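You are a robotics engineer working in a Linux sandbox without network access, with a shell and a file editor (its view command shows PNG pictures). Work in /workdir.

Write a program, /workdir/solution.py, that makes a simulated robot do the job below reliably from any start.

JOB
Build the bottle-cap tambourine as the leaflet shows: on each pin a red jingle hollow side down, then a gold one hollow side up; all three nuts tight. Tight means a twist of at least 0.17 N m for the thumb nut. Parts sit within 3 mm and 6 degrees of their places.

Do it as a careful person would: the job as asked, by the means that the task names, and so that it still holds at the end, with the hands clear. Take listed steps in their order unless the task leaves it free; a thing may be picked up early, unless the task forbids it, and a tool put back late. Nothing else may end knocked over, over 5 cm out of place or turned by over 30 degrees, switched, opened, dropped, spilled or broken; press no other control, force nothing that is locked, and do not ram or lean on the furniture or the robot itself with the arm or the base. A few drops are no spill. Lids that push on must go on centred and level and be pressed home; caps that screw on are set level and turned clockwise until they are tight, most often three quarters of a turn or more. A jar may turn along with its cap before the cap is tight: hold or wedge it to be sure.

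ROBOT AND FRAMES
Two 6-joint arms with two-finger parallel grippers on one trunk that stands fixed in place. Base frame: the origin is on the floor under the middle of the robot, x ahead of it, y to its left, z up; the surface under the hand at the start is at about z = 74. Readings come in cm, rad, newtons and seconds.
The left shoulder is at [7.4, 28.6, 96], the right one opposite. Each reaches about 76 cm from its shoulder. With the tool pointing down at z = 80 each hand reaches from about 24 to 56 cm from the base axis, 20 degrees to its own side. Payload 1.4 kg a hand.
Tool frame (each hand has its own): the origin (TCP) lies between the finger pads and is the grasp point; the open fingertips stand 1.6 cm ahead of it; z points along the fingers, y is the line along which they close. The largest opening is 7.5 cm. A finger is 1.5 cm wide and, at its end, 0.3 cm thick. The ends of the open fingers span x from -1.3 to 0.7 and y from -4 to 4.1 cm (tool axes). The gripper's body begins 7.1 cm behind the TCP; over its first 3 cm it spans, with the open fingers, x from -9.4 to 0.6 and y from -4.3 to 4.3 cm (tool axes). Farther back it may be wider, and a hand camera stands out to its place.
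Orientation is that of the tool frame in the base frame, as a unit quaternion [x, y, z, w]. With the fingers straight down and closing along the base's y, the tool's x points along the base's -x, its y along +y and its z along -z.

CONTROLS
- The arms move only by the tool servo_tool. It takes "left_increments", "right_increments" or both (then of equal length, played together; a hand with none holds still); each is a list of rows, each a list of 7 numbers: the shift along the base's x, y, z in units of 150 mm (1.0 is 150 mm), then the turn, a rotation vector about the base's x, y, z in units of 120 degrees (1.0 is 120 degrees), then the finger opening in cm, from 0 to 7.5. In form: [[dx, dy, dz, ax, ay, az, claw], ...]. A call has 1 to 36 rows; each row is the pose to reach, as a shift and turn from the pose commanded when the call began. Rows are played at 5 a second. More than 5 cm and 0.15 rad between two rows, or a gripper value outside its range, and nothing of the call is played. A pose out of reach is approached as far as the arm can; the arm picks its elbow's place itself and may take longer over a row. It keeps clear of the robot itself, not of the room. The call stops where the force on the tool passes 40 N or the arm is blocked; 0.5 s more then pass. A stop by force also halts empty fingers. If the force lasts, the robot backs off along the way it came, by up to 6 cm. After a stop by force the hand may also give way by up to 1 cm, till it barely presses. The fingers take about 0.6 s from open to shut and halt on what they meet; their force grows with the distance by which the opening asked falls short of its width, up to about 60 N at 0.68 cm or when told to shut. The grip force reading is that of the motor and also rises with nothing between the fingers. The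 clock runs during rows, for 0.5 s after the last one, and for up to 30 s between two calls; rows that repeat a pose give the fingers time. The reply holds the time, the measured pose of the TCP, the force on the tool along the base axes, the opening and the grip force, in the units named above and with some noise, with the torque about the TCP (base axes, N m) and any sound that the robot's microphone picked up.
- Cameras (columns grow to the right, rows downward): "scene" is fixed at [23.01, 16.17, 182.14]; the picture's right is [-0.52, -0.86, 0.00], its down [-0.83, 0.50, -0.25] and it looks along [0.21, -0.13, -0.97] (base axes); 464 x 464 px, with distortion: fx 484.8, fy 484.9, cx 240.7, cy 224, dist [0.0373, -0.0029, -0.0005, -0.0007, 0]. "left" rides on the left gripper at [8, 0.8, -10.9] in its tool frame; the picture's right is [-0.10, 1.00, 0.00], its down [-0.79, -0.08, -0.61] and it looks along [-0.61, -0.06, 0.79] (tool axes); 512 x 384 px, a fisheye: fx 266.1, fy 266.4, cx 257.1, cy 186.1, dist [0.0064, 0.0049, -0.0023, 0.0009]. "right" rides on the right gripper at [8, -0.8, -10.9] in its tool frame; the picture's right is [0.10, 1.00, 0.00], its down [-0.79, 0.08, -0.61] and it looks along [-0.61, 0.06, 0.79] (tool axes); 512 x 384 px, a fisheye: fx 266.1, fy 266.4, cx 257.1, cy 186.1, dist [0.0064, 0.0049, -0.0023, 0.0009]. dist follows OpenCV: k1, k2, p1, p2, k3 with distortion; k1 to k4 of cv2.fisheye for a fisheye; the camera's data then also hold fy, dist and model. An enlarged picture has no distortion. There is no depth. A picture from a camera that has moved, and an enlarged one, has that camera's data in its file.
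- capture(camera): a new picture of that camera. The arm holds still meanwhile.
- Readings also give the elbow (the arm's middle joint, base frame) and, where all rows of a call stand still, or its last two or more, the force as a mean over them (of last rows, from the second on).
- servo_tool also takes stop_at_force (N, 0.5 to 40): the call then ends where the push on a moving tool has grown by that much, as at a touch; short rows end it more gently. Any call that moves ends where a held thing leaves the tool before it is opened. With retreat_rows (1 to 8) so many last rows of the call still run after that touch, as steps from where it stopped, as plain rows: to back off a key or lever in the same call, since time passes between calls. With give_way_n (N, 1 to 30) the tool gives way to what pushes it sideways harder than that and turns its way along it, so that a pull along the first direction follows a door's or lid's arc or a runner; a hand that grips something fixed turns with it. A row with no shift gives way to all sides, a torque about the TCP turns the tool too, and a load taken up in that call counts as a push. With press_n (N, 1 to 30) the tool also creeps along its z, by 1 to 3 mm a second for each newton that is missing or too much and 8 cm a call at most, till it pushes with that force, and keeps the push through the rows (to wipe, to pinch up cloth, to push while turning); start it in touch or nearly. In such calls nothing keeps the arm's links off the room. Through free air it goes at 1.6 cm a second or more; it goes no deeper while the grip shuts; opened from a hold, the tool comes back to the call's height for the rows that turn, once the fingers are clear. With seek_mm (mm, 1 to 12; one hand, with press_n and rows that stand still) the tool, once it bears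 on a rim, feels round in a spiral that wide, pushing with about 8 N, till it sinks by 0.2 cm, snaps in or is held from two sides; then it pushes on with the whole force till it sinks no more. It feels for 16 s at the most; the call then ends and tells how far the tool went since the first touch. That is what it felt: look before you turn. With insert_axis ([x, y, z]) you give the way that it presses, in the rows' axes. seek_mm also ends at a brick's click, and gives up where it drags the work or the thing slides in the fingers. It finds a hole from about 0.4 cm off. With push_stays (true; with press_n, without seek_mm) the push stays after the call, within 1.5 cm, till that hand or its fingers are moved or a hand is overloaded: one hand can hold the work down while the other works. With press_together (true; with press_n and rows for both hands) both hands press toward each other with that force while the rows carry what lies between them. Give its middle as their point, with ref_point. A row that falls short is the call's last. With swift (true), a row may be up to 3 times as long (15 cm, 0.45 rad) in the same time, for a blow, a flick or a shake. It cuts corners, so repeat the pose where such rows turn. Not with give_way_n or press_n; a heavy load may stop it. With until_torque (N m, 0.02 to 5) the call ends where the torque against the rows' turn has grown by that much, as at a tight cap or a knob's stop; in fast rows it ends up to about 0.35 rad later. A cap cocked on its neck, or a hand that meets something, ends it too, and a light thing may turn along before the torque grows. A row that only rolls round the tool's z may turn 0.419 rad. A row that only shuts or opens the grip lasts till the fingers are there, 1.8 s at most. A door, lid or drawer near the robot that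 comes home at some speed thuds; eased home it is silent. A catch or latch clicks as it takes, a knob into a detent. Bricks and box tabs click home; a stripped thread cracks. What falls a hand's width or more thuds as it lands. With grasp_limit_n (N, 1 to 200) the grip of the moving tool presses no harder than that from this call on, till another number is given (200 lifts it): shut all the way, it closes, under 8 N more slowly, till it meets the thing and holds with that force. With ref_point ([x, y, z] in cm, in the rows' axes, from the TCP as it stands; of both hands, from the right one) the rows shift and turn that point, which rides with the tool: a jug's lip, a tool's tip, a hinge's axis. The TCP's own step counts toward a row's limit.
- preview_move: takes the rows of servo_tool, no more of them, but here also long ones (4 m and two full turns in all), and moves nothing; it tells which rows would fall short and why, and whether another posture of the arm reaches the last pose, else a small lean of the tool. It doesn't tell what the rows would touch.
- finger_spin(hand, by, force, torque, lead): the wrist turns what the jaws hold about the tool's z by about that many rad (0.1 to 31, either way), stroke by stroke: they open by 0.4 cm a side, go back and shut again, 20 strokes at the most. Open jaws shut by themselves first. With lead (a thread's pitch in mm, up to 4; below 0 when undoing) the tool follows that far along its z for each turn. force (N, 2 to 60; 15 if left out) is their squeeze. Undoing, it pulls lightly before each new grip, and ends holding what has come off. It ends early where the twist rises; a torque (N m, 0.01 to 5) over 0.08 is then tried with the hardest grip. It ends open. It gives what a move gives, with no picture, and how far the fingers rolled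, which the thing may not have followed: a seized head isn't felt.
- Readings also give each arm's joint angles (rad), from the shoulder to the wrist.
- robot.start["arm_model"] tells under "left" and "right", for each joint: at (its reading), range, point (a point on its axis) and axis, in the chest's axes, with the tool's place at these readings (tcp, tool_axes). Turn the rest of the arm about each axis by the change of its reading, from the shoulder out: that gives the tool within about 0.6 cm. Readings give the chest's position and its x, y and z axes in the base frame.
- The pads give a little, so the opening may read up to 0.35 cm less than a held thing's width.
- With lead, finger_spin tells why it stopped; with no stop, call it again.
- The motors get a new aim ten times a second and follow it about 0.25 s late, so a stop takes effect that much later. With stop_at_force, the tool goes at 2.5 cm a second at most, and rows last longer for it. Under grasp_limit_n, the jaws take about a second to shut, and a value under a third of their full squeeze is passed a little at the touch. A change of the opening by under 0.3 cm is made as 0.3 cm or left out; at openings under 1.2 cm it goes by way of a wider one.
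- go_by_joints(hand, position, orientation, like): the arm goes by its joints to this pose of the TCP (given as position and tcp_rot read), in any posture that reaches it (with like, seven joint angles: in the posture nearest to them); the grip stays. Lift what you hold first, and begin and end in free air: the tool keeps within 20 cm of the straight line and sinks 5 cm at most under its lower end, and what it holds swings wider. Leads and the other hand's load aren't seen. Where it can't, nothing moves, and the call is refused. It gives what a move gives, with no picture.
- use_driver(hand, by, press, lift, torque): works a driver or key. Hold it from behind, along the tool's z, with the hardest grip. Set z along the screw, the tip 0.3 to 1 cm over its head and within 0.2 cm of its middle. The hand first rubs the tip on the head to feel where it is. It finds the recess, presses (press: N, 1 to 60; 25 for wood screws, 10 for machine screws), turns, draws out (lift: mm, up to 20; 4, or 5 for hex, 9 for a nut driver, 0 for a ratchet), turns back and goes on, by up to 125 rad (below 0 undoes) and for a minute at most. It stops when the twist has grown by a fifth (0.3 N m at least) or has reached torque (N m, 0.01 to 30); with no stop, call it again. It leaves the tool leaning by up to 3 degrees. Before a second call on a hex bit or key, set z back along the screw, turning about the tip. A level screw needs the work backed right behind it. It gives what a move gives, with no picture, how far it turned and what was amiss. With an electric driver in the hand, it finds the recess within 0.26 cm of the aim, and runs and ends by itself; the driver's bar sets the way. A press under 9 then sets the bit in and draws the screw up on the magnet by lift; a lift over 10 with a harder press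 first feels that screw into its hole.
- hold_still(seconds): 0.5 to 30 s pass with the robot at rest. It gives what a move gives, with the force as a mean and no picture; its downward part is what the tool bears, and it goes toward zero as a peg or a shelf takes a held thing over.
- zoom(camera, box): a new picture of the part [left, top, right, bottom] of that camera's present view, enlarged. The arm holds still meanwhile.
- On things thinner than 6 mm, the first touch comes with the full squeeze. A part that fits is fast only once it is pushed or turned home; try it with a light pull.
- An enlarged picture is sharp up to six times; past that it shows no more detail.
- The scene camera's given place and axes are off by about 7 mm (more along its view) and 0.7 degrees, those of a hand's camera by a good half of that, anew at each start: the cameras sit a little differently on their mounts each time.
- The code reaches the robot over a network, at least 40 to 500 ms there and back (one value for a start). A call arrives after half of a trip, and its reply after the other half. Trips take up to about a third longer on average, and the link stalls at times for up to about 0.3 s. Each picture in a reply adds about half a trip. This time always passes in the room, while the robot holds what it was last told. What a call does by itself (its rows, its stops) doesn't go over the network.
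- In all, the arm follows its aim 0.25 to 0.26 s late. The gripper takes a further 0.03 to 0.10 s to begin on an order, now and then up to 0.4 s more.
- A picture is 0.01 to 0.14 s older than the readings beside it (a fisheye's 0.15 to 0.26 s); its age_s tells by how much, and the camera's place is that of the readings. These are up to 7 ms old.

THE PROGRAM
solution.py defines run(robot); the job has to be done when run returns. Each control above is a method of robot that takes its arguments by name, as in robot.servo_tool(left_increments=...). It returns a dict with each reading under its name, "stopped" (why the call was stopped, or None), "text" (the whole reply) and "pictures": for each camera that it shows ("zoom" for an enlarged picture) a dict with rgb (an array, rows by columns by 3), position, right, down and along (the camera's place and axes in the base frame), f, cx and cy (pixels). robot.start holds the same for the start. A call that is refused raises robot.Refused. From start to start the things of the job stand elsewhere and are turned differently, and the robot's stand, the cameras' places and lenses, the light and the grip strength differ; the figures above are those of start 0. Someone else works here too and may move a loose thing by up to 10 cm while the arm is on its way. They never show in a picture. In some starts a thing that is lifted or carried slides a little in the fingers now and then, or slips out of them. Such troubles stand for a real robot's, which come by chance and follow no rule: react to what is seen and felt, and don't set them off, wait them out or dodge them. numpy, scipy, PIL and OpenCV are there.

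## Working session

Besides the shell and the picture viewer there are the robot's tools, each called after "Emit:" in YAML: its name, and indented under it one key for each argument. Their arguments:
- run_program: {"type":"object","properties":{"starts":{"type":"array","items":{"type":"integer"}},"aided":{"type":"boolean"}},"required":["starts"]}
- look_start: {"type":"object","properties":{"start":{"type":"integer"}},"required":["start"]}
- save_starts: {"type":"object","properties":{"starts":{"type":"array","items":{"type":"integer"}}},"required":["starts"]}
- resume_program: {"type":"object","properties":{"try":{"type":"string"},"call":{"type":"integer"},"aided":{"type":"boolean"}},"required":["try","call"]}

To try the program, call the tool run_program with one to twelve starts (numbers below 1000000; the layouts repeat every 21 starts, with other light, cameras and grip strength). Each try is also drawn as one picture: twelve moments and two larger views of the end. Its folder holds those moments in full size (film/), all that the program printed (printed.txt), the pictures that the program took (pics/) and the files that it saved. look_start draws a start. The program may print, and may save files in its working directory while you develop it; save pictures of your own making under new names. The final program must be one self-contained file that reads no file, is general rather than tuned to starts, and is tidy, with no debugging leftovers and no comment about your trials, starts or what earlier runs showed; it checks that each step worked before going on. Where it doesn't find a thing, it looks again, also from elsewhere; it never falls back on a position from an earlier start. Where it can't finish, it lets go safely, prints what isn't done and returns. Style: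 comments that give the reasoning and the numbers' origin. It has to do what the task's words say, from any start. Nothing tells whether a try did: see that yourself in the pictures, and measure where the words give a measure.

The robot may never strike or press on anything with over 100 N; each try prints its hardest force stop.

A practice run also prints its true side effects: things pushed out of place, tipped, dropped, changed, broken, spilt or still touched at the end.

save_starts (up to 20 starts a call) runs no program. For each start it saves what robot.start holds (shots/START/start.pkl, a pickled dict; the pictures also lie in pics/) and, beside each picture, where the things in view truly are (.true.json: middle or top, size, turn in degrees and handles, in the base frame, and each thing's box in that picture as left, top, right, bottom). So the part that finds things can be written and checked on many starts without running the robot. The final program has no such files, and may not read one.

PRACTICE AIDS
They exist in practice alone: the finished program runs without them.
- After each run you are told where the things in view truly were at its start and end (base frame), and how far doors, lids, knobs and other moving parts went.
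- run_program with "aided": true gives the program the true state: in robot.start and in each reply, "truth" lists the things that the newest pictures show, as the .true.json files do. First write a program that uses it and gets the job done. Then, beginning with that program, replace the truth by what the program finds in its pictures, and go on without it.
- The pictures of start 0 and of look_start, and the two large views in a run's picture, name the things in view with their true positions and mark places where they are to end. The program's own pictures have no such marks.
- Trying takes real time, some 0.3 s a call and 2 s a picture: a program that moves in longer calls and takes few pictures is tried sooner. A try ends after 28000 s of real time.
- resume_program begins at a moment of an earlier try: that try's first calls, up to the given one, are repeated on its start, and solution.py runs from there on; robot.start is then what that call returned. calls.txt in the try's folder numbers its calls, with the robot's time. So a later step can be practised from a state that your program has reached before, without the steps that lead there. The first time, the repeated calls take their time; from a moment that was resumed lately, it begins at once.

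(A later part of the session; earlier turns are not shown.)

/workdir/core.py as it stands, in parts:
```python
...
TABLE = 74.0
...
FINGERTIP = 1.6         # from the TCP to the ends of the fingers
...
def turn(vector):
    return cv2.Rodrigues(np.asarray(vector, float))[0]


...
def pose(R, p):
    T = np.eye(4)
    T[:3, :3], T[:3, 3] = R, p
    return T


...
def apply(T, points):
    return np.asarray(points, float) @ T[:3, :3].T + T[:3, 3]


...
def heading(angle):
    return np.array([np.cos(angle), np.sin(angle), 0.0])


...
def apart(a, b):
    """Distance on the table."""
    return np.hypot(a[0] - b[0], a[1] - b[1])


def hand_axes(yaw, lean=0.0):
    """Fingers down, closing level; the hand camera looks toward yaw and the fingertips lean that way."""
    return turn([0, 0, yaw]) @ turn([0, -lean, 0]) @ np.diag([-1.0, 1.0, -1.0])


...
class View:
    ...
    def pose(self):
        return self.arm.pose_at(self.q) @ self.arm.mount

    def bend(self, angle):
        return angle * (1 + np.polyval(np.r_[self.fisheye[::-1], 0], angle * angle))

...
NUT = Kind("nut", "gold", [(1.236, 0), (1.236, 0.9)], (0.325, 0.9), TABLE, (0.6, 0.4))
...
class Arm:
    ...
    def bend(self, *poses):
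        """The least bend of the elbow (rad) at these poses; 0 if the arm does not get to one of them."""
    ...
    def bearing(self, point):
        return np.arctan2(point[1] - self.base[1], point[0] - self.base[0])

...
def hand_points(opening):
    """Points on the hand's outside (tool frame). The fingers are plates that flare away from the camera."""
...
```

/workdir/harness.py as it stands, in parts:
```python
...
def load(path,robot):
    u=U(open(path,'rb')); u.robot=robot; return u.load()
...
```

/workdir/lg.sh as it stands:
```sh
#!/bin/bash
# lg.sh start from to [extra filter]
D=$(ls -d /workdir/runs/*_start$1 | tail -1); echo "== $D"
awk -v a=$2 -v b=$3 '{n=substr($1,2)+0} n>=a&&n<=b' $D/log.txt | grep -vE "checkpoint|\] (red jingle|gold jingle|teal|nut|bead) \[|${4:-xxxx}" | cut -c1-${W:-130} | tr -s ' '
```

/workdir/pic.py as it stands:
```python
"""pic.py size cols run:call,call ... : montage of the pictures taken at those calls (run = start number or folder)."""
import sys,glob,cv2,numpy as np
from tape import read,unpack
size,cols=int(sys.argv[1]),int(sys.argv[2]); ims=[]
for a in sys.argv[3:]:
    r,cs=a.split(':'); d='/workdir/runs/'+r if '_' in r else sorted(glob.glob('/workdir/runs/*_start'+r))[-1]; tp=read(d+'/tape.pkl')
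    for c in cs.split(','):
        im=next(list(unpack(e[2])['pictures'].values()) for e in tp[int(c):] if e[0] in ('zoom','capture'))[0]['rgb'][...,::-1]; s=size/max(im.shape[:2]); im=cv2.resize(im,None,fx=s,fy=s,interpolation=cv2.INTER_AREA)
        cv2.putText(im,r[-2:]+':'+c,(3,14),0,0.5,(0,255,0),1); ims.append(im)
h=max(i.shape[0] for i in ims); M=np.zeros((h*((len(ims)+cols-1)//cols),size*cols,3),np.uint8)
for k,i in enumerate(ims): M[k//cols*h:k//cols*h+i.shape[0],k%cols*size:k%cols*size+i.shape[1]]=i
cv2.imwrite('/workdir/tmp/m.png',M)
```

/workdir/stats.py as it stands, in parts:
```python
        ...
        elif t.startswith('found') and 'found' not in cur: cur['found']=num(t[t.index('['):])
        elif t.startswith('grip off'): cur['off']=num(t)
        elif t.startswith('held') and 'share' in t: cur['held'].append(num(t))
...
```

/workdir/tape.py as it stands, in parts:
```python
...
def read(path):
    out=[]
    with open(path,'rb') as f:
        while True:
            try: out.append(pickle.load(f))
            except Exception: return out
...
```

View /workdir/start0/pics/000_scene.png

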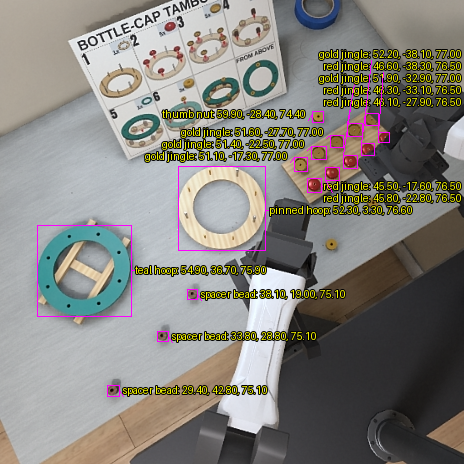

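```bash
cd /workdir; cat > tmp/wall.py <<'E'
import sys,numpy as np
from tape import read
for s in sys.argv[1:]:
    tp=read('/workdir/runs/026_start%s/tape.pkl'%s)
    W=[(i,e[0],e[2].get('t'),e[2].get('wall'),e[1]) for i,e in enumerate(tp) if isinstance(e[2],dict) and 'wall' in e[2]]
    w0=W[0][3]; t=0
    print('==',s)
    for k,(i,n,tt,w,kw) in enumerate(W[:-1]):
        t=tt or t
        if i%40==0: print(i,'t %.0f wall %.1f min'%(t,(w-w0)/60))
    # last 30 calls
    last=None
    for k in range(len(W)-26,len(W)-1):
        i,n,tt,w,kw=W[k]; dw=W[k+1][3]-w
        rows=len(kw.get('right_increments',kw.get('left_increments',[])))
        print(i,n,rows,tt,'dw %.1f'%dw)
E
./py tmp/wall.py 33 | head -60; for s in 32 33 39; do grep -E "turns|TIGHT|hold" runs/026_start$s/log.txt | head -12 | cut -c1-110; done
```

```text
== 33
40 t 88 wall 2.4 min
80 t 178 wall 4.4 min
120 t 256 wall 6.9 min
160 t 346 wall 9.4 min
200 t 425 wall 11.9 min
240 t 510 wall 14.5 min
280 t 603 wall 17.2 min
320 t 687 wall 19.5 min
360 t 761 wall 22.7 min
400 t 836 wall 27.2 min
440 t 898 wall 32.8 min
480 t 975 wall 38.1 min
520 t 1041 wall 41.2 min
504 servo_tool 2 1009.9 dw 1.1
505 preview_move 9 None dw 0.3
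506 servo_tool 10 1012.5 dw 2.8
507 zoom 0 None dw 2.4
508 servo_tool 3 1013.8 dw 1.5
509 servo_tool 1 1016.1 dw 6.0
510 servo_tool 28 1022.3 dw 34.6
511 servo_tool 1 1023.1 dw 4.0
512 servo_tool 1 1024.1 dw 2.3
513 servo_tool 16 1027.8 dw 4.0
514 zoom 0 None dw 2.2
515 servo_tool 2 1028.9 dw 1.3
516 servo_tool 1 1030.9 dw 4.4
517 servo_tool 19 1035.4 dw 23.1
518 servo_tool 1 1036.1 dw 4.0
519 servo_tool 1 1037.1 dw 2.4
520 servo_tool 16 1040.9 dw 5.1
521 zoom 0 None dw 2.4
522 servo_tool 2 1042.0 dw 1.1
523 servo_tool 1 1044.1 dw 5.1
524 servo_tool 19 1048.6 dw 24.6
525 servo_tool 1 1049.4 dw 4.4
526 servo_tool 1 1050.3 dw 2.4
527 servo_tool 16 1054.1 dw 4.4
528 zoom 0 None dw 2.5
[336]       turns 0.57 torque 0.07 [ 0.12 -0.13 -0.02] 2.31 t 799.6
[343]       turns 1.15 torque 0.07 [-0.37 -0.24 -0.11] 2.43 t 812.3
[350]       turns 1.72 torque 0.08 [-0.02 -0.15  0.08] 2.27 t 825.2
[357]       turns 2.29 torque 0.06 [-0.24 -0.17 -0.04] 2.44 t 837.8
[364]       turns 2.86 torque 0.07 [-0.14 -0.29  0.  ] 2.27 t 850.7
[371]       turns 3.44 torque 0.09 [-0.37 -0.27 -0.15] 2.44 t 863.3
[378]       turns 4.01 torque 0.07 [-0.06 -0.19  0.03] 2.27 t 876.4
[385]       turns 4.58 torque 0.05 [-0.07 -0.1   0.04] 2.44 t 889.0
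[392]       turns 5.16 torque 0.10 [-0.19 -0.22 -0.01] 2.27 t 901.4
[396]    hold 0 [ 0.17 -0.07 -1.6 ] [0.5, -0.4, 1.8]
[428]    hold 0 [-0.04 -0.15 -0.31] [-10.4, 4.9, 8.0]
[434]       turns 5.55 torque 0.04 [ 0.34 -0.36 -0.18] 2.39 t 994.3
[350]       turns 0.57 torque 0.07 [ 0.25 -0.02  0.12] 2.45 t 742.5
[357]       turns 1.15 torque 0.10 [ 0.04 -0.1   0.  ] 2.28 t 755.7
[364]       turns 1.72 torque 0.07 [ 0.15 -0.03  0.08] 2.45 t 769.1
[371]       turns 2.29 torque 0.07 [ 0.02 -0.09  0.08] 2.28 t 782.4
[378]       turns 2.86 torque 0.08 [0.11 0.02 0.04] 2.42 t 795.8
[385]       turns 3.44 torque 0.03 [ 0.1  -0.05  0.11] 2.28 t 809.0
[392]       turns 4.01 torque 0.08 [ 0.05 -0.03  0.05] 2.45 t 822.3
[399]       turns 4.58 torque 0.08 [-0.02 -0.05  0.09] 2.28 t 835.7
[406]       turns 5.16 torque 0.11 [ 0.08 -0.02  0.09] 2.42 t 848.9
[410]    hold 0 [ 0.37 -0.28 -0.31] [-1.8, 2.5, 7.6]
[419]       turns 5.51 torque 0.10 [ 0.32 -0.11 -0.  ] 2.21 t 867.7
[426]       turns 5.86 torque 0.04 [ 0.48 -0.18  0.21] 2.21 t 877.8
[339]       turns 0.57 torque 0.10 [ 0.14 -0.22 -0.02] 2.28 t 754.3
[346]       turns 1.15 torque 0.07 [-0.25 -0.12 -0.02] 2.45 t 766.1
[353]       turns 1.72 torque 0.08 [-0.16 -0.16 -0.03] 2.28 t 778.5
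[360]       turns 2.29 torque 0.04 [-0.25 -0.13 -0.05] 2.45 t 790.7
[367]       turns 2.86 torque 0.05 [-0.35 -0.14 -0.05] 2.28 t 803.1
[374]       turns 3.44 torque 0.03 [-0.41 -0.23 -0.08] 2.45 t 815.3
[381]       turns 4.01 torque 0.07 [-0.21 -0.2  -0.07] 2.28 t 827.9
[388]       turns 4.58 torque 0.09 [-0.29 -0.2  -0.02] 2.45 t 839.9
[395]       turns 5.16 torque 0.08 [-0.15 -0.08  0.06] 2.28 t 852.1
[399]    hold 0 [ 0.25 -0.04 -1.74] [0.2, 0.5, 3.3]
[431]    hold 0 [-0.13 -0.36 -0.19] [-8.2, 3.3, 8.4]
[437]       turns 5.55 torque 0.07 [ 0.23 -0.12 -0.09] 2.4 t 936.9
```

View /workdir/runs/025_start1/film.png

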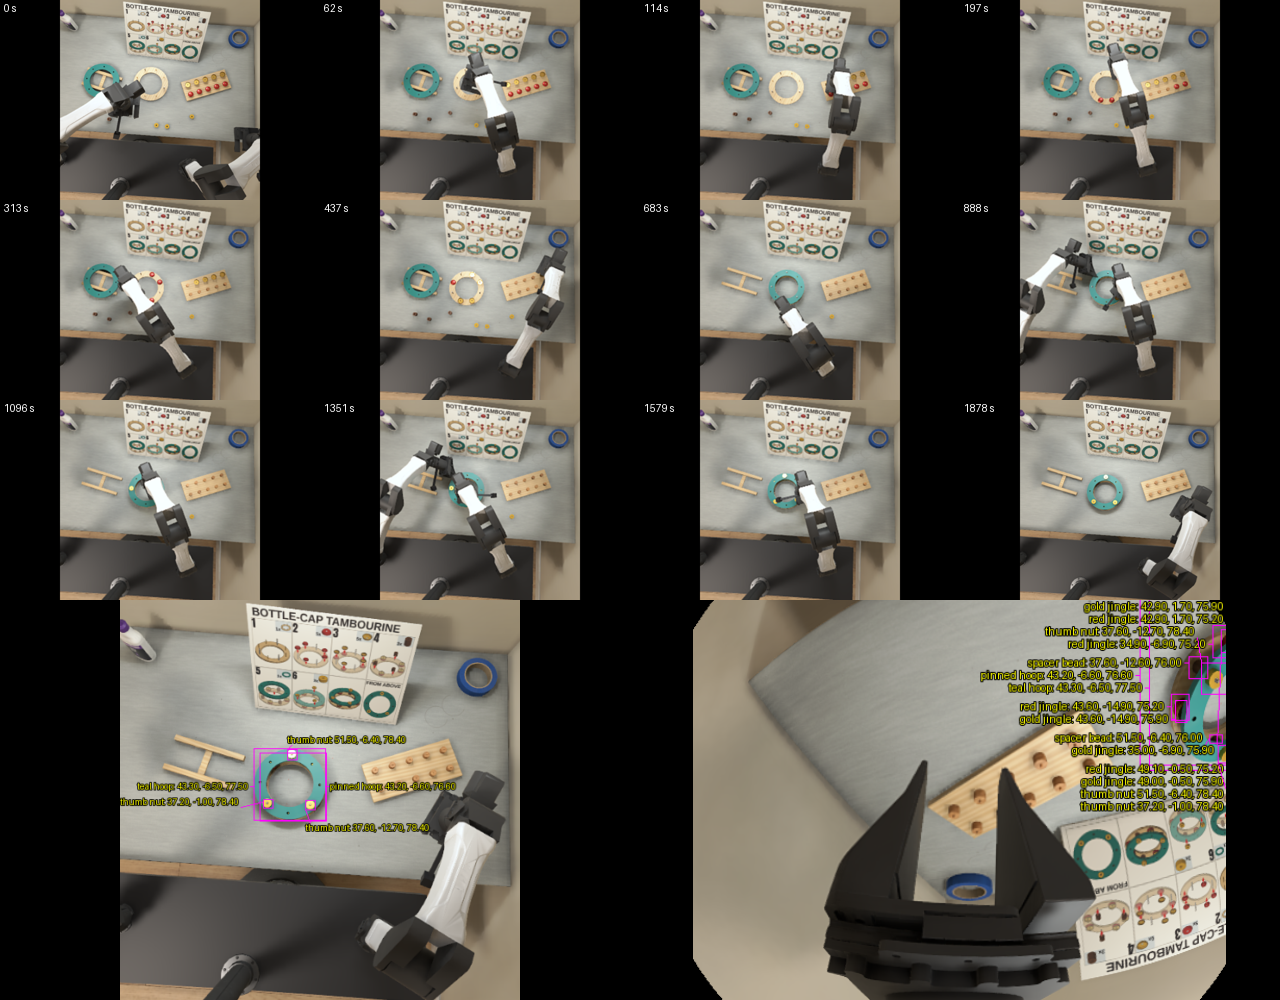

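```bash
cd /workdir; for d in runs/02[456]_*; do grep -A4 -E "\] bead from" $d/log.txt | grep -E "bead from|found|grip off|width" | tr -s ' ' | awk -v d=${d#runs/} '/bead from/{if(l)print l; l=d" "$0; next}{sub(/\[[0-9]+\]/,""); l=l" |"$0}END{if(l)print l}' | sed 's/bead from//; s/found bead//; s/grip off//; s/share//; s/ t [0-9.]*//' | cut -c1-170; done
```

```text
025_start1 [209]  [30.47 1.09 74. ] left lean 0.0 roll 0.0 |  1 [-0.1 -0.08 0.17]  0.95 |  [-0. -0.07 -0.09] | width 1.9 15.3
025_start1 [235]  [26. 12.19 74. ] right lean 0.0 roll 0.0 |  1 [-0. -0.05 0.46]  1.00 |  [ 0.01 -0.11 -0.08] | width 1.9 15.5
025_start1 [257]  [28.04 20.54 74. ] right lean 0.4 roll 0.0 |  1 [ 0.08 -0.23 0.55]  1.00 |  [ 0.06 -0.02 0.09] | width 1.82 11.5
026_start26 [220]  [33.95 2.52 74. ] left lean 0.2 roll 0.0 |  1 [-0.05 -0.02 0.15]  0.98 |  [-0.02 0.04 0.01] | width 1.83 15.0
026_start26 [236]  [33.13 13.08 74. ] left lean 0.2 roll 0.0 |  1 [-0.06 0.08 0.12]  0.93 |  [-0.18 0.1 -0.09] | width 1.83 11.6
026_start26 [252]  [38.78 26.32 74. ] left lean 0.0 roll 0.0 |  1 [-0.1 0.01 0.01]  0.91 |  [ 0.13 -0.02 0.01] | width 1.91 14.5
026_start26 [262]  [35. 22.5 74. ] right lean 0.5 roll 0.0 |  0 [ 0. -0. 0.]  0.00
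026_start26 [292]  [44.19 20.2 74. ] left lean 0.0 roll 0.0 |  1 [-0.04 0.09 -0.02]  0.94 |  [-0.3 -0.17 -0.32] | width 2.2 15.5
026_start26 [302]  [42.5 17.5 74. ] right lean 0.5 roll 0.0 |  1 [-0.14 -1. -0. ]  0.15
026_start26 [331]  [42.22 17.04 74. ] right lean 0.5 roll 0.0 |  1 [ 0.15 -0.46 -0.11]  0.13
026_start29 [224]  [57.48 6.89 74. ] left lean 0.4 roll 0.0 |  0 [-0. 0. 0.]  0.00
026_start29 [252]  [62.32 -0.05 74. ] right lean 0.7 roll 0.0 |  1 [ 0.27 -0.1 -0.35]  1.00 |  [-0.22 -0.11 -0.36] | width 1.9 15.2
026_start29 [262]  [47.5 15. 74. ] left lean 0.0 roll 0.0 |  1 [-0.31 0.16 -0.09]  0.90 |  [-0.28 -0.27 -0.21] | width 2.18 19.5
026_start29 [301]  [35. 14.82 74. ] left lean 0.0 roll 0.0 |  1 [-0.61 0.25 -0.01]  0.19
026_start32 [224]  [38.45 39.58 74. ] left lean 0.3 roll 0.0 |  1 [-0.28 -0.09 0.21]  0.96 |  [-0.08 -0.04 -0.03] | width 1.83 15.4
026_start32 [241]  [26.98 42.04 74. ] left lean 0.0 roll -1.5 |  1 [-0.35 -0.61 0.31]  0.95 |  [-0.14 -0.05 -0.06] | width 1.83 10.9
026_start32 [259]  [30.01 50.61 74. ] left lean 0.5 roll 0.0 |  1 [-0.46 -0.81 0.38]  1.00 |  [-0.11 -0.09 -0.1 ] | width 1.92 14.5
026_start33 [245]  [34.21 22.7 74. ] left lean 0.1 roll 0.0 |  1 [-0.17 0.01 0.06]  0.85 |  [-0.03 -0.04 -0.1 ] | width 1.8 16.5
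026_start33 [260]  [44.55 28.72 74. ] left lean 0.4 roll 0.0 |  1 [-0.17 -0.12 -0.03]  0.94 |  [-0.07 -0.08 -0.08] | width 1.92 15.4
026_start33 [276]  [36.89 32.17 74. ] left lean 0.0 roll 0.0 |  1 [-0.31 -0.09 0.05]  0.85 |  [-0.01 -0. -0.03] | width 1.94 10.3
026_start35 [266]  [40.9 18.31 74. ] left lean 0.5 roll 0.0 |  1 [-0.17 -0.2 0.1 ]  0.94 |  [ 0.04 0.22 -0.04] | width 1.94 13.7
026_start35 [289]  [47.58 24.53 74. ] left lean 0.0 roll 0.0 |  1 [-0.28 -0.09 0. ]  0.90 |  [ 0.08 -0.28 -0.2 ] | width 2.2 14.5
026_start35 [328]  [40.24 14.95 74. ] left lean 0.0 roll 0.0 |  1 [-0.42 0.26 -0.02]  0.19
026_start35 [357]  [40.24 15.06 74. ] left lean 0.0 roll 0.0 |  1 [-0.49 0.06 -0.01]  0.19
026_start37 [256]  [56.38 6.56 74. ] left lean 0.4 roll 0.0 |  1 [-0.27 -0.39 -0.24]  0.85 |  [ 0.1 -0.15 -0.24] | width 2.18 10.1
026_start37 [294]  [39.7 7.74 74. ] right lean 0.2 roll 0.0 |  1 [-0.15 -0.09 0.17]  0.31
026_start37 [323]  [39.7 7.71 74. ] right lean 0.2 roll 0.0 |  1 [-0.17 -0.05 0.16]  0.30
026_start38 [246]  [29.91 22.62 74. ] left lean 0.3 roll 0.0 |  1 [-0.2 -0.04 0.17]  0.84 |  [-0.16 -0.01 -0.01] | width 1.82 17.9
026_start38 [265]  [26.2 27.27 74. ] left lean 0.0 roll 0.0 |  1 [-0.27 -0.24 0.18]  0.87 |  [-0.07 0.02 -0.03] | width 1.82 12.1
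026_start38 [279]  [32.36 30.62 74. ] left lean 0.0 roll 0.0 |  1 [-0.23 -0.07 0.11]  0.89 |  [-0.06 -0.03 0.01] | width 1.93 15.1
026_start39 [230]  [ 38.24 -13.35 74. ] left lean 0.3 roll 0.0 |  1 [-0.01 -0.04 0.26]  0.97 |  [-0.12 -0.2 -0.05] | width 1.8 11.0
026_start39 [246]  [47.41 27.83 74. ] left lean 0.0 roll 0.0 |  1 [-0.15 0. 0.02]  0.89 |  [ 0.15 -0.12 0.09] | width 1.87 11.8
026_start39 [261]  [58.03 42.84 74. ] left lean 0.5 roll 0.0 |  1 [-0.2 -0.07 -0.01]  1.00 |  [0.12 0.1 0.05] | width 1.9 12.5
026_start40 [225]  [44.46 20.8 74. ] left lean 0.4 roll 0.0 |  1 [-0.11 -0.01 -0.02]  0.86 |  [-0.18 0.05 -0.11] | width 1.9 16.6
026_start40 [240]  [29.13 19.76 74. ] left lean 0.4 roll 0.0 |  1 [-0.08 -0.21 0.07]  0.85
026_start40 [271]  [29.11 19.79 74. ] left lean 0.4 roll 0.0 |  1 [-0.07 -0.25 0.05]  0.84
026_start40 [302]  [29.17 19.78 74. ] left lean 0.4 roll 0.0 |  1 [-0.13 -0.24 0.05]  0.82
```

```bash
cd /workdir; ./lg.sh 26 290 304; ./lg.sh 29 258 272; ./lg.sh 35 287 298; ./lg.sh 37 255 265; ./py pic.py 300 4 26:294,299 29:264,269 35:291,296 37:258,263
```

```text
== /workdir/runs/026_start26
[291] hoop [45.91 -4.87 74.9 ] 111
[292] ferry to [42.5 17.5 74. ]
[292] bead from [44.19 20.2 74. ] left lean 0.0 roll 0.0 t 615.1
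[294] found bead 1 [-0.04 0.09 -0.02] share 0.94
[295] grip off [-0.3 -0.17 -0.32]
[296] width 2.2 15.5
[302] bead from [42.5 17.5 74. ] right lean 0.5 roll 0.0 t 656.5
[304] found bead 1 [-0.14 -1. -0. ] share 0.15
[304] TROUBLE a bead no bead stands at [42. 18.]
== /workdir/runs/026_start29
[262] bead from [47.5 15. 74. ] left lean 0.0 roll 0.0 t 534.2
[264] found bead 1 [-0.31 0.16 -0.09] share 0.90
[265] grip off [-0.28 -0.27 -0.21]
[266] width 2.18 19.5
[267] to post 0 roll 0.0
[269] held [-0.41 -0.21 -0.1 ] [ 2.97 -0.13 0.02] share 0.16
[269] TROUBLE a bead the bead is not in the fingers as it should be
== /workdir/runs/026_start35
[289] found bead 1 [ 0.03 -0.08 0.16] share 0.92
[289] bead from [47.58 24.53 74. ] left lean 0.0 roll 0.0 t 630.6
[291] found bead 1 [-0.28 -0.09 0. ] share 0.90
[292] grip off [ 0.08 -0.28 -0.2 ]
[293] width 2.2 14.5
[294] to post 3 roll 0.0
[296] held [ 1.1 -0.13 -0.98] [ 0.34 -0.09 0. ] share 0.18
[296] TROUBLE a bead the bead is not in the fingers as it should be
== /workdir/runs/026_start37
[255] found gold jingle 1 [ 0.13 -0.01 0.04] share 0.67
[256] bead from [56.38 6.56 74. ] left lean 0.4 roll 0.0 t 135.4
[258] found bead 1 [-0.27 -0.39 -0.24] share 0.85
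[259] grip off [ 0.1 -0.15 -0.24]
[260] width 2.18 10.1
[261] to post 0 roll 0.0
[263] held [-0.18 -0.04 -0.3 ] [ 0.14 0.52 -0.06] share 0.18
[263] TROUBLE a bead the bead is not in the fingers as it should be
```

View /workdir/tmp/m.png

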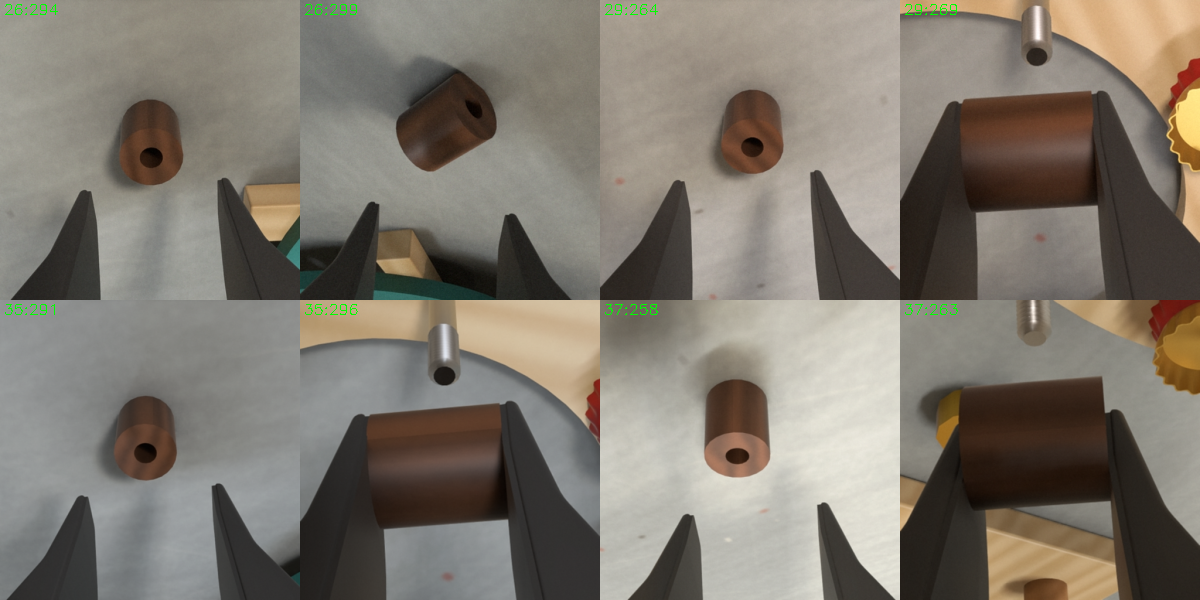

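```bash
cd /workdir; grep -n -m1 -B22 TROUBLE runs/026_start30/log.txt | grep -v checkpoint | cut -d- -f2- | cut -c1-140 | tr -s ' '; ./py stats.py 025 026
```

```text
[34] teal [58.5 37.32 76.4 ] 76.41728029294066
[34] red jingle [[51.6, -22.1], [56.4, -12.9], [54.0, -17.5], [49.2, -26.7], [46.8, -31.3]]
[34] gold jingle [[56.6, -24.7], [54.2, -29.2], [59.0, -20.0], [61.4, -15.5], [51.9, -33.9]]
[34] bead [[61.0, 18.9], [35.9, 20.5], [36.5, 13.5]]
[34] nut [[49.1, -46.0], [39.2, -27.4], [37.7, -36.1]]
[34] work place [43. -1. 74.9] 0
[34] slide [-7.64 -5.49] -0 left share 1.0 t 41.4
[37] hoop [ 0.09 -0.15 0.03] [-0.25 0.18 -0.41] share 0.77 margin 1.5
[39] width 3.51 32.1
[44] hoop [-0.15 -0.26 0.05] [-0.33 0.16 -1.79] share 0.76 margin 1.5
[45] red jingle from [ 56.4 -12.92 76.2 ] right lean 0.3 roll 0.0 t 87.0
[47] found red jingle 1 [ 0.21 -0.01 0.12] share 0.92
[48] grip off [0.09 0.08 0.02]
[49] width 3.01 13.8
[50] to post 1 roll 0.0
[52] held [ 0.1 -0. 0.04] [-6.66 -1.11 2.06] share 0.81
[53] hoop [-0.11 0.02 0.05] [-0.12 -0.01 1.08] share 0.68 margin 4.0
[53] miss [[-0.07 -0.08]]
[56] hoop [ 0.04 -0.06 0.07] [-0.05 0.06 -0.09] share 0.68 margin 3.4
[56] aimed 6.3 s [[-0. 0.05]]
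[57] ARM stopped in row 10 (right hand): the held thing left the tool; the commanded pose is now the measured one []
25:[57] TROUBLE a red jingle stopped in row 10 (right hand): the held thing left the tool; the commanded pose is now the measured one
red 61 held mean [ 0.02 -0.01 -0.04  0.01 -0.44  0.01  0.92] sd [0.05 0.05 0.05 1.27 0.4  0.3  0.06]
gold 55 held mean [-0.07 -0.01  0.1   0.18 -1.2  -0.01  0.89] sd [0.05 0.06 0.07 0.67 0.39 0.18 0.06]
bead 19 held mean [ 0.08 -0.02 -0.06  0.1   0.34  0.    0.68] sd [0.14 0.09 0.11 0.37 0.43 0.09 0.08]
nut 11 held mean [ 0.03 -0.01 -0.03 -0.08  0.36  0.05  0.6 ] sd [0.07 0.05 0.04 0.5  0.33 0.16 0.1 ]
left 23 off [-0.01 -0.06 -0.02] [0.23 0.13 0.27]
right 142 off [ 0.02 -0.02 -0.01] [0.1  0.07 0.15]
21 124 gold r 0.3 off [0.14, -0.12, 0.01] held [-0.06, -0.13, 0.18, -0.18, -1.55, 0.05, 0.95] blocked 5
21 249 gold r 0.4 off [0.05, -0.07, -0.1] held [-0.13, -0.11, 0.19, 0.13, -1.5, -0.06, 0.94] blocked 1
29 207 gold r 0.3 off [-0.02, 0.02, 0.02] held [-0.09, 0.06, 0.23, -0.02, -1.85, 0.01, 0.94] blocked 0
29 262 bead l 0.0 off [-0.28, -0.27, -0.21] held [-0.41, -0.21, -0.1, 2.97, -0.13, 0.02, 0.16] blocked 0
30 45 red r 0.3 off [0.09, 0.08, 0.02] held [0.1, -0.0, 0.04, -6.66, -1.11, 2.06, 0.81] blocked 0
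30 128 red r 0.1 off [0.03, -0.1, 0.08] held [-0.05, -0.08, -0.15, 3.02, -1.79, -0.3, 0.93] blocked 0
33 245 bead l 0.1 off [-0.03, -0.04, -0.1] held [0.16, -0.05, 0.34, 0.81, -0.3, -0.08, 0.6] blocked 0
33 466 nut r 0.0 off [0.04, -0.11, 0.09] held [-0.06, -0.08, 0.01, 0.66, 0.71, -0.01, 0.73] blocked 2
35 266 bead l 0.5 off [0.04, 0.22, -0.04] held [0.07, 0.23, -0.03, 0.23, 0.31, -0.12, 0.77] blocked 0
35 289 bead l 0.0 off [0.08, -0.28, -0.2] held [1.1, -0.13, -0.98, 0.34, -0.09, 0.0, 0.18] blocked 0
37 256 bead l 0.4 off [0.1, -0.15, -0.24] held [-0.18, -0.04, -0.3, 0.14, 0.52, -0.06, 0.18] blocked 0
38 108 red r 0.1 off [-0.03, 0.0, -0.1] held [-0.18, 0.03, -0.03, 4.76, -1.17, -0.47, 0.89] blocked 0
38 157 gold r 0.3 off [0.01, 0.04, -0.14] held [-0.19, 0.08, 0.31, 0.2, -1.8, -0.07, 0.94] blocked 0
38 173 gold r 0.4 off [-0.02, 0.02, -0.15] held [-0.14, 0.02, 0.24, 0.26, -1.3, -0.11, 0.94] blocked 0
39 230 bead l 0.3 off [-0.12, -0.2, -0.05] held [0.64, -0.19, -0.32, -0.07, -0.92, 0.03, 0.85] blocked 0
```

```bash
cd /workdir; ./py pic.py 300 4 30:47,52,53,56 38:110,115 30:130,135; grep -n -A14 "^\[108\]" runs/026_start38/log.txt | cut -c1-120 | tr -s ' ' | head -16
```

```text
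51:[108] found red jingle 1 [0.05 0.11 0.01] share 0.82
52:[108] checkpoint
53:[108] red jingle from [ 45.28 -24.27 76.2 ] right lean 0.1 roll 0.0 t 253.4
54-[110] found red jingle 1 [-0.08 0.25 -0.19] share 0.94
55-[111] grip off [-0.03 0. -0.1 ]
56-[112] width 3.01 14.9
57-[113] to post 4 roll -0.0
58-[115] held [-0.18 0.03 -0.03] [ 4.76 -1.17 -0.47] share 0.89
59-[116] hoop [0.1 0.2 0.14] [0.04 0.14 0.33] share 0.76 margin 1.9
60-[116] miss [[-0.02 0.16]]
61-[119] hoop [-0.05 0.06 0.12] [0.06 0.17 0.17] share 0.75 margin 1.9
62-[119] aimed 6.3 s [[ 0.03 -0.02]]
63-[120] down [-0.09 -0.16 -1.25] [-2.9, -3.5, -0.1]
64-[123] found red jingle 1 [ 0.01 -0.2 0.1 ] share 0.85
65-[123] checkpoint
66-[123] red jingle from [ 45.36 -29.58 76.2 ] right lean 0.0 roll 0.0 t 289.2
```

View /workdir/tmp/m.png

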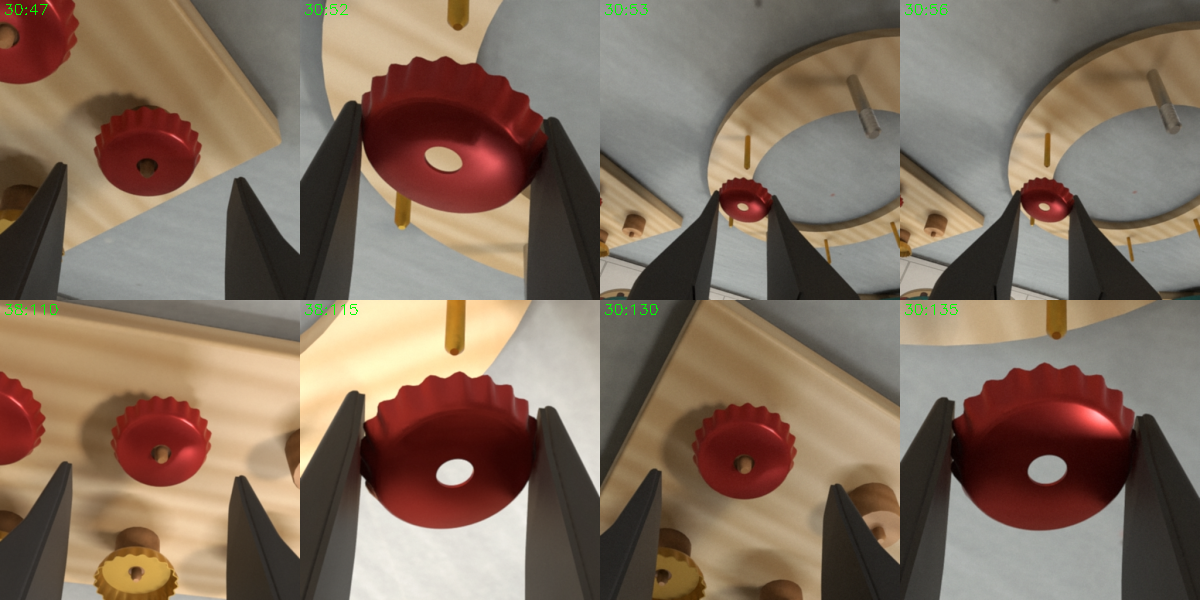

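```bash
cd /workdir; ls shots | tr '\n' ' '; ls shots/1 shots/1/pics; python - <<'E'
import json,glob,numpy as np
d=json.load(open(glob.glob('/workdir/shots/1/pics/*scene*.true.json')[0])); print(str(d)[:600])
E
```

```text
0 1 10 11 12 13 14 15 16 17 18 19 2 3 4 5 6 7 8 9 shots/1:
pics
start.pkl

shots/1/pics:
000_left.json
000_left.png
000_left.true.json
000_right.json
000_right.png
000_right.true.json
000_scene.json
000_scene.png
000_scene.true.json
{'time_s': 0.0, 'things': [{'name': 'pinned hoop', 'centre': [49.0, -9.2, 76.6], 'size': [20.0, 20.0, 5.3], 'yaw': 162.0, 'tilt': 0, 'foot_top_z': [74.0, 79.3], 'box': [171, 156, 251, 234]}, {'name': 'teal hoop', 'centre': [48.3, 18.7, 75.9], 'size': [20.0, 20.0, 0.9], 'yaw': -93.0, 'tilt': 0, 'foot_top_z': [75.5, 76.4], 'box': [55, 148, 138, 226]}, {'name': 'red jingle', 'centre': [44.1, -32.4, 76.5], 'size': [3.2, 3.2, 0.6], 'yaw': -69.0, 'tilt': 0, 'foot_top_z': [76.2, 76.8], 'box': [296, 212, 310, 225]}, {'name': 'gold jingle', 'centre': [49.3, -30.4, 77.0], 'size': [3.2, 3.2, 0.7], 'yaw':
```

```bash
cd /workdir; for s in 35 37 38; do grep -E "nut|TROUBLE|draw|on it|ferry|width|grip off" runs/026_start$s/log.txt | head -14 | cut -c1-120 | tr -s ' '; echo; done; tail -22 runs/026_start38/log.txt | head -12 | cut -c1-120 | tr -s ' '
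```

```text
[34] nut [[70.7, -19.6], [51.0, -43.5], [62.3, -41.5]]
[34] ferry to [45. -7.5 74. ]
[34] nut from [ 70.69 -19.65 74. ] right lean 0.7 roll 0.0 t 67.6
[36] found nut 1 [ 0. -0.01 -0.09] share 0.90
[37] grip off [ 0.08 -0.36 0.32]
[38] width 2.2 14.3
[39] TROUBLE pre stopped in row 4 (right hand): the held thing left the tool; the commanded pose is now the measured one
[67] nut [[70.7, -19.8], [51.0, -43.4], [62.4, -41.4]]
[73] width 3.5 30.4
[82] grip off [-0.16 0. 0.01]
[83] width 3.04 14.5
[101] grip off [0.01 0.02 0.05]
[102] width 3.04 12.6
[121] grip off [ 0.11 -0.04 -0.1 ]

[34] nut [[69.7, -36.8], [39.4, -36.0], [73.2, -51.1]]
[34] ferry to [ 45. -22.5 74. ]
[34] nut from [ 69.69 -36.82 74. ] right lean 0.7 roll 0.0 t 68.2
[36] found nut 1 [ 0.09 0. -0.21] share 0.88
[37] grip off [ 0.02 -0.03 0.05]
[38] width 2.25 15.9
[43] draw [ 73.17 -51.07 74. ] [ 8.59 -2.7 0. ] [ 0.68 -0.21 -0.7 ]
[45] found nut 1 [ 0.09 -0.07 -0.31] share 0.91
[47] on it [ 0.4 -0.14 -0.02] [-15.6, 6.6, 5.0]
[50] found nut 0 [0. 0. 0.] share 0.00
[50] TROUBLE pre no nut stands at [ 65. -48.]
[77] nut [[44.9, -22.4], [39.4, -36.0], [73.0, -51.0]]
[82] width 3.51 29.0
[90] grip off [-0.1 0.01 -0.13]

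[34] nut [[59.0, -38.7], [68.6, -5.5], [34.1, -15.9]]
[35] ferry to [37.5 -7.5 74. ]
[35] nut from [68.65 -5.5 74. ] right lean 0.8 roll 0.0 t 74.7
[37] found nut 0 [0.05 0.02 0.01] share 0.06
[37] TROUBLE pre no nut stands at [69. -5.]
[64] nut [[65.8, -10.8], [59.3, -38.4], [34.2, -15.9]]
[69] width 3.53 29.7
[78] grip off [-0. 0.04 -0.04]
[79] width 3.04 14.9
[93] grip off [-0.18 -0.04 -0.03]
[94] width 3.04 13.5
[111] grip off [-0.03 0. -0.1 ]
[112] width 3.01 14.9
[126] grip off [-0.03 0.02 0.02]

 File "/workdir/harness.py", line 31, in go
 try: (body or core.Job.build)(job)
 ~~~~~~~~~~~~~~~~~~~~~~~~^^^^^
 File "solution.py", line 13, in body
 job.build()
 ~~~~~~~~~^^
 File "/workdir/core.py", line 1638, in build
 step[1]()
 ~~~~~~~^^
 File "/workdir/core.py", line 1616, in <lambda>
 return "a nut", lambda: (self.face_bolt(k), self.fit_part(NUT, k))
 ~~~~~~~~~~~~~^^^^^^^^
```

```bash
cd /workdir; awk '/\] teal t/{f=1} f' runs/026_start38/log.txt | grep -vE "^ |Trace|checkpoint|jingle \[|bead \[" | cut -c1-130 | tr -s ' ' | tail -62 | grep -vE "hoop \[.*margin|miss"; python - <<'E'
import json,glob,numpy as np,pickle
for s in range(20):
    P={}
    for f in glob.glob('/workdir/shots/%d/pics/*.true.json'%s):
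        for t in json.load(open(f))['things']:
            P[(t['name'],round(t['centre'][0]),round(t['centre'][1]))]=t['centre']
    far=[(round(min(np.hypot(c[0]-6,c[1]-30),np.hypot(c[0]-6,c[1]+30)),1),k[0][:9]) for k,c in P.items() if k[0] in('thumb nut','spacer bead','red jingle','gold jingle')]
    print(s,sorted(far)[-3:][::-1],end=' | ' if s%2==0 else '\n')
E
```

```text
[313] teal [-0. -0.01 0. ] 0.25000000000000033 share 0.77 0.80
[317] teal [-0. -0.01 -0.01] 0.25000000000000033 share 0.78 0.81
[322] teal [ 0. -0.01 -0.01] 0.25000000000000033 share 0.78 0.81
[326] teal [-0. -0.01 -0. ] 0.25000000000000033 share 0.78 0.80
[328] teal [ 0. -0. -0.] -0.24999999999999717 share 0.77 0.77
[328] down [-1.47 -1.33 -1.38] [-1.47 -1.35 -1.38] [0.9, -1.7, -0.7]
[332] slide [0. 0.] 27 right share 1.0 t 596.8
[337] width 3.46 25.6
[342] nut from [ 34.23 -15.92 74. ] right lean 0.0 roll 0.0 t 815.7
[344] found nut 1 [-0.35 0.24 -0.18] share 0.85
[345] grip off [ 0.1 -0. 0.08]
[346] width 2.34 9.2
[347] to post 6 roll 0.0
[349] held [ 0.02 -0.07 0.01] [-0.19 0.11 -0. ] share 0.52
[350] bolt [-0.05 -0.07 -0. ] share 0.57
[356] bolt [-0.03 -0.06 0. ] share 0.40
[356] aimed 14.1 s [[-0.07 -0.06]]
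[358] bolt [-0.05 -0.09 0. ] share 0.47
[358] aimed 3.2 s [[0. 0.02]]
[359] down [-0.14 -0.02 -0.27] [0.6, -0.1, 2.3]
[362] found nut 0 [-0.33 -0.23 -0.08] share 0.13
[362] TROUBLE a nut no nut stands at [36. -6.]
[389] hoop [40.15 1.19 74.9 ] 18
[389] nut [[59.3, -38.4], [65.8, -11.0], [64.1, -12.8]]
[389] ferry to [ 37.5 -17.5 74. ]
[389] nut from [ 64.06 -12.76 74. ] right lean 0.6 roll 0.5 t 919.8
[391] found nut 1 [ 1.62 1.37 -0.65] share 0.85
[392] grip off [ 0.04 -0.09 -0.03]
[393] width 2.31 13.5
[398] nut from [ 37.5 -17.5 74. ] right lean 0.0 roll 0.0 t 952.7
[400] found nut 1 [-0.07 -0.07 -0.25] share 0.86
[401] grip off [-0.08 0.02 -0.16]
[402] width 2.31 14.0
[403] to post 6 roll 0.0
[405] held [0.02 0.04 0.01] [-0.32 0.21 -0. ] share 0.58
[406] bolt [0.03 0.1 0. ] share 0.00
[406] TROUBLE a nut the bolt's end is not in sight
[438] hoop [40.12 1.22 74.9 ] 18
[438] nut [[59.3, -38.4], [32.5, -13.1]]
[438] nut from [ 32.51 -13.06 74. ] right lean 0.0 roll 0.0 t 1036.8
[440] found nut 1 [-0.24 0.47 -0.14] share 0.82
[441] grip off [ 0.13 -0.04 1.02]
[442] width 0.0 45.8
[442] TROUBLE a nut the right fingers shut at 0.0 cm instead of 2.5
core.Trouble: the right fingers shut at 0.0 cm instead of 2.5

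0 [(np.float64(53.9), 'thumb nut'), (np.float64(46.9), 'gold jing'), (np.float64(46.9), 'gold jing')] | 1 [(np.float64(54.5), 'gold jing'), (np.float64(51.1), 'gold jing'), (np.float64(50.5), 'red jingl')]
2 [(np.float64(62.6), 'thumb nut'), (np.float64(50.5), 'gold jing'), (np.float64(49.4), 'gold jing')] | 3 [(np.float64(45.2), 'gold jing'), (np.float64(43.3), 'gold jing'), (np.float64(42.0), 'gold jing')]
4 [(np.float64(49.5), 'gold jing'), (np.float64(48.6), 'gold jing'), (np.float64(48.5), 'gold jing')] | 5 [(np.float64(50.8), 'thumb nut'), (np.float64(44.3), 'gold jing'), (np.float64(41.5), 'gold jing')]
6 [(np.float64(43.0), 'spacer be'), (np.float64(40.9), 'gold jing'), (np.float64(39.9), 'gold jing')] | 7 [(np.float64(39.1), 'gold jing'), (np.float64(38.5), 'gold jing'), (np.float64(37.9), 'gold jing')]
8 [(np.float64(57.0), 'spacer be'), (np.float64(49.2), 'gold jing'), (np.float64(48.4), 'gold jing')] | 9 [(np.float64(57.7), 'gold jing'), (np.float64(55.4), 'spacer be'), (np.float64(54.3), 'gold jing')]
10 [(np.float64(43.1), 'gold jing'), (np.float64(41.7), 'gold jing'), (np.float64(41.6), 'gold jing')] | 11 [(np.float64(56.0), 'gold jing'), (np.float64(54.4), 'gold jing'), (np.float64(53.2), 'gold jing')]
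12 [(np.float64(58.2), 'gold jing'), (np.float64(55.7), 'gold jing'), (np.float64(53.5), 'red jingl')] | 13 [(np.float64(47.3), 'gold jing'), (np.float64(45.7), 'gold jing'), (np.float64(44.6), 'gold jing')]
14 [(np.float64(57.7), 'thumb nut'), (np.float64(49.9), 'gold jing'), (np.float64(48.7), 'gold jing')] | 15 [(np.float64(49.5), 'gold jing'), (np.float64(47.6), 'gold jing'), (np.float64(46.3), 'gold jing')]
16 [(np.float64(69.5), 'thumb nut'), (np.float64(56.6), 'spacer be'), (np.float64(49.4), 'gold jing')] | 17 [(np.float64(53.3), 'thumb nut'), (np.float64(47.2), 'gold jing'), (np.float64(45.9), 'gold jing')]
18 [(np.float64(64.5), 'thumb nut'), (np.float64(53.7), 'spacer be'), (np.float64(50.2), 'gold jing')] | 19 [(np.float64(62.3), 'thumb nut'), (np.float64(49.1), 'gold jing'), (np.float64(49.1), 'gold jing')]
```

```bash
cd /workdir; ./py pic.py 300 4 38:349,358,362,406,440 33:473,474,480; ./lg.sh 33 466 500 | grep -v "hoop" | head -30
```

```text
== /workdir/runs/026_start33
[466] nut from [ 37.46 -13.04 74. ] right lean 0.0 roll -1.0 t 942.9
[468] found nut 1 [-0.12 0.54 0.1 ] share 0.82
[469] grip off [ 0.04 -0.11 0.09]
[470] width 2.42 12.0
[471] to post 6 roll 0.0
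[473] held [-0.06 -0.08 0.01] [ 0.66 0.71 -0.01] share 0.73
[474] bolt [-0.05 -0.05 0. ] share 0.83
[474] miss [[0.64 0.21]]
[480] bolt [-0.29 -0.15 0. ] share 0.47
[480] aimed 12.1 s [[0.11 0.08]]
[483] bolt [-0.2 -0.18 0. ] share 0.40
[483] aimed 4.9 s [[0. 0.01]]
[484] down [-0.05 -0.04 -0.17] [1.8, 2.1, 3.0]
[484] BLOCKED
[487] held [-0.01 -0. 0.01] [-0.2 -1.09 -0.01] share 0.63
[488] bolt [-0.1 -0.11 0. ] share 0.67
[488] miss [[-0.04 0.1 ]]
[490] bolt [-0.16 -0.07 0. ] share 0.63
[490] aimed 2.6 s [[-0.05 -0.04]]
[491] down [-0.12 -0.07 -0.18] [-1.7, -0.8, 2.0]
[491] BLOCKED
[494] held [-0.02 0. -0. ] [-0.05 -1.39 -0.01] share 0.60
[495] bolt [-0.13 -0.04 0. ] share 0.70
[495] miss [[0.14 0.1 ]]
[497] bolt [-0.12 -0.03 0. ] share 0.57
[497] aimed 2.7 s [[-0.09 -0.04]]
[499] bolt [-0.14 -0.04 0. ] share 0.47
[499] aimed 2.5 s [[0.04 0.04]]
[500] down [ 0.11 0.09 -0.78] [-0.5, 0.4, -0.2]
```

View /workdir/tmp/m.png

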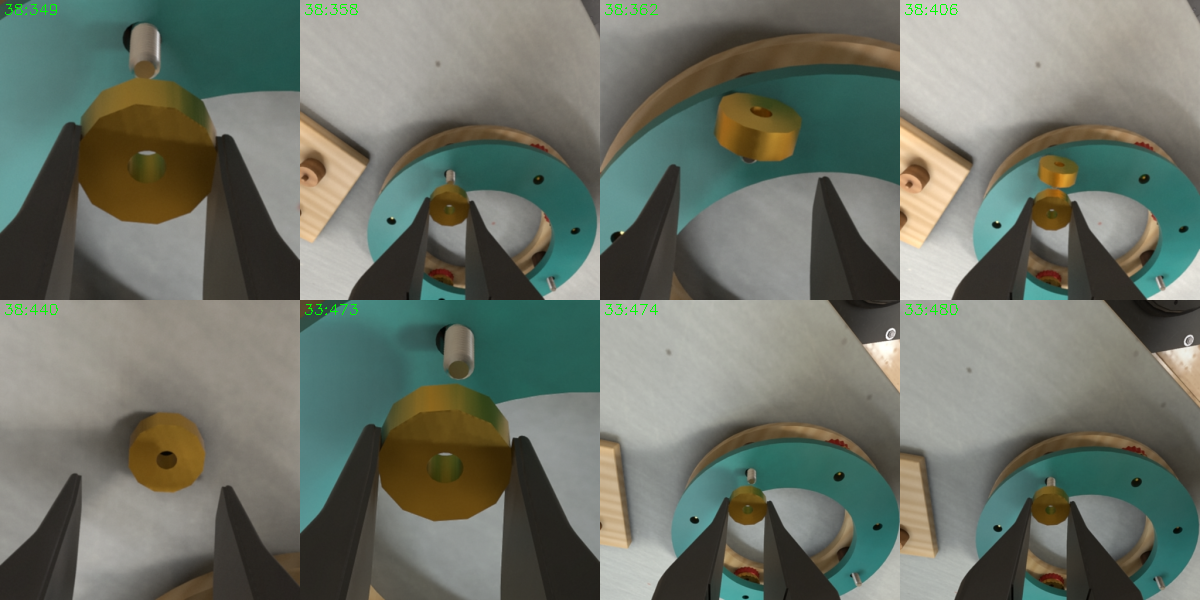

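```bash
cd /workdir; cat > tmp/reach2.py <<'E'
from dev import *
job=harness.load('/workdir/runs/026_start37/ck_34.pkl',None); arm=job.right
print(arm.limits, arm.base)
place=job.loose[NUT][2]; b=arm.bearing(place); print(place,apart(place,arm.base))
for lean in (0.6,0.7,0.8,0.9,1.0,1.1,1.2):
  out=[]
  for roll in (0,1.0,1.57,-1.57,2.0,-2.0):
    best=None
    for dy in (0,-0.15,0.15):
      R=hand_axes(b+dy,lean)@turn([0,0,roll])
      for d in np.arange(78,55,-0.25):
        at=np.r_[(arm.base+d*heading(b))[:2],TABLE+0.6]
        T=pose(R,at-R@[-0.2,0,FINGERTIP])
        if arm.bend(T)>0.3:
            if best is None or d>best[0]: best=(d,dy,apply(T,hand_points(0))[:,2].min()-TABLE, apply(T,hand_points(0)[:62])[:,2].min()-TABLE)
            break
    out.append('r%.1f: %s'%(roll,'%.1f (%.2f, body %.1f)'%(best[0],best[1],best[3]) if best else '-'))
  print(lean,' '.join(out))
print(np.round(job.pegs,0)[:,:2].tolist())
E
./py tmp/reach2.py; ./py pic.py 400 3 37:45,50
```

```text
[[-2.58 -1.54  0.03 -1.54  0.03 -2.06]
 [ 3.02  2.06  3.05  1.54  3.11  2.06]] [  6.   -29.99  91.92]
[ 73.17 -51.07  74.  ] 70.39650680433796
0.6 r0.0: 64.5 (0.00, body 6.1) r1.0: 66.5 (-0.15, body 5.5) r1.6: 68.5 (-0.15, body 5.4) r-1.6: 68.5 (0.15, body 5.4) r2.0: 68.2 (0.15, body 3.4) r-2.0: 69.2 (0.00, body 3.4)
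0.7 r0.0: 66.8 (0.00, body 4.7) r1.0: 68.5 (-0.15, body 4.6) r1.6: 70.5 (-0.15, body 4.5) r-1.6: 70.5 (0.15, body 4.5) r2.0: 70.2 (0.15, body 2.3) r-2.0: 71.0 (0.00, body 2.3)
0.8 r0.0: 69.0 (0.00, body 3.3) r1.0: 70.5 (-0.15, body 3.8) r1.6: 72.2 (-0.15, body 3.6) r-1.6: 72.2 (0.15, body 3.6) r2.0: 71.8 (0.15, body 1.1) r-2.0: 72.8 (0.00, body 1.1)
0.9 r0.0: 71.0 (0.00, body 1.6) r1.0: 72.2 (-0.15, body 2.8) r1.6: 73.8 (-0.15, body 2.6) r-1.6: 73.8 (0.15, body 2.6) r2.0: 73.0 (0.15, body -0.1) r-2.0: 74.0 (0.00, body -0.1)
1.0 r0.0: 72.5 (0.00, body -0.1) r1.0: 73.8 (-0.15, body 1.9) r1.6: 75.0 (-0.15, body 1.7) r-1.6: 75.0 (0.15, body 1.7) r2.0: 74.0 (0.15, body -1.2) r-2.0: 75.0 (0.00, body -1.2)
1.1 r0.0: 74.0 (0.00, body -1.8) r1.0: 75.0 (-0.15, body 0.7) r1.6: 75.8 (-0.15, body 0.7) r-1.6: 75.8 (0.15, body 0.7) r2.0: 74.8 (0.15, body -2.4) r-2.0: 76.2 (0.15, body -2.4)
1.2 r0.0: 75.2 (0.00, body -3.5) r1.0: 76.0 (-0.15, body -0.8) r1.6: 76.2 (-0.15, body -0.3) r-1.6: 76.2 (0.15, body -0.3) r2.0: 75.0 (0.15, body -3.5) r-2.0: 76.5 (0.15, body -3.5)
[[47.0, -30.0], [47.0, -35.0], [46.0, -41.0], [46.0, -46.0], [46.0, -51.0], [52.0, -36.0], [52.0, -41.0], [52.0, -31.0], [52.0, -46.0], [52.0, -51.0]]
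```

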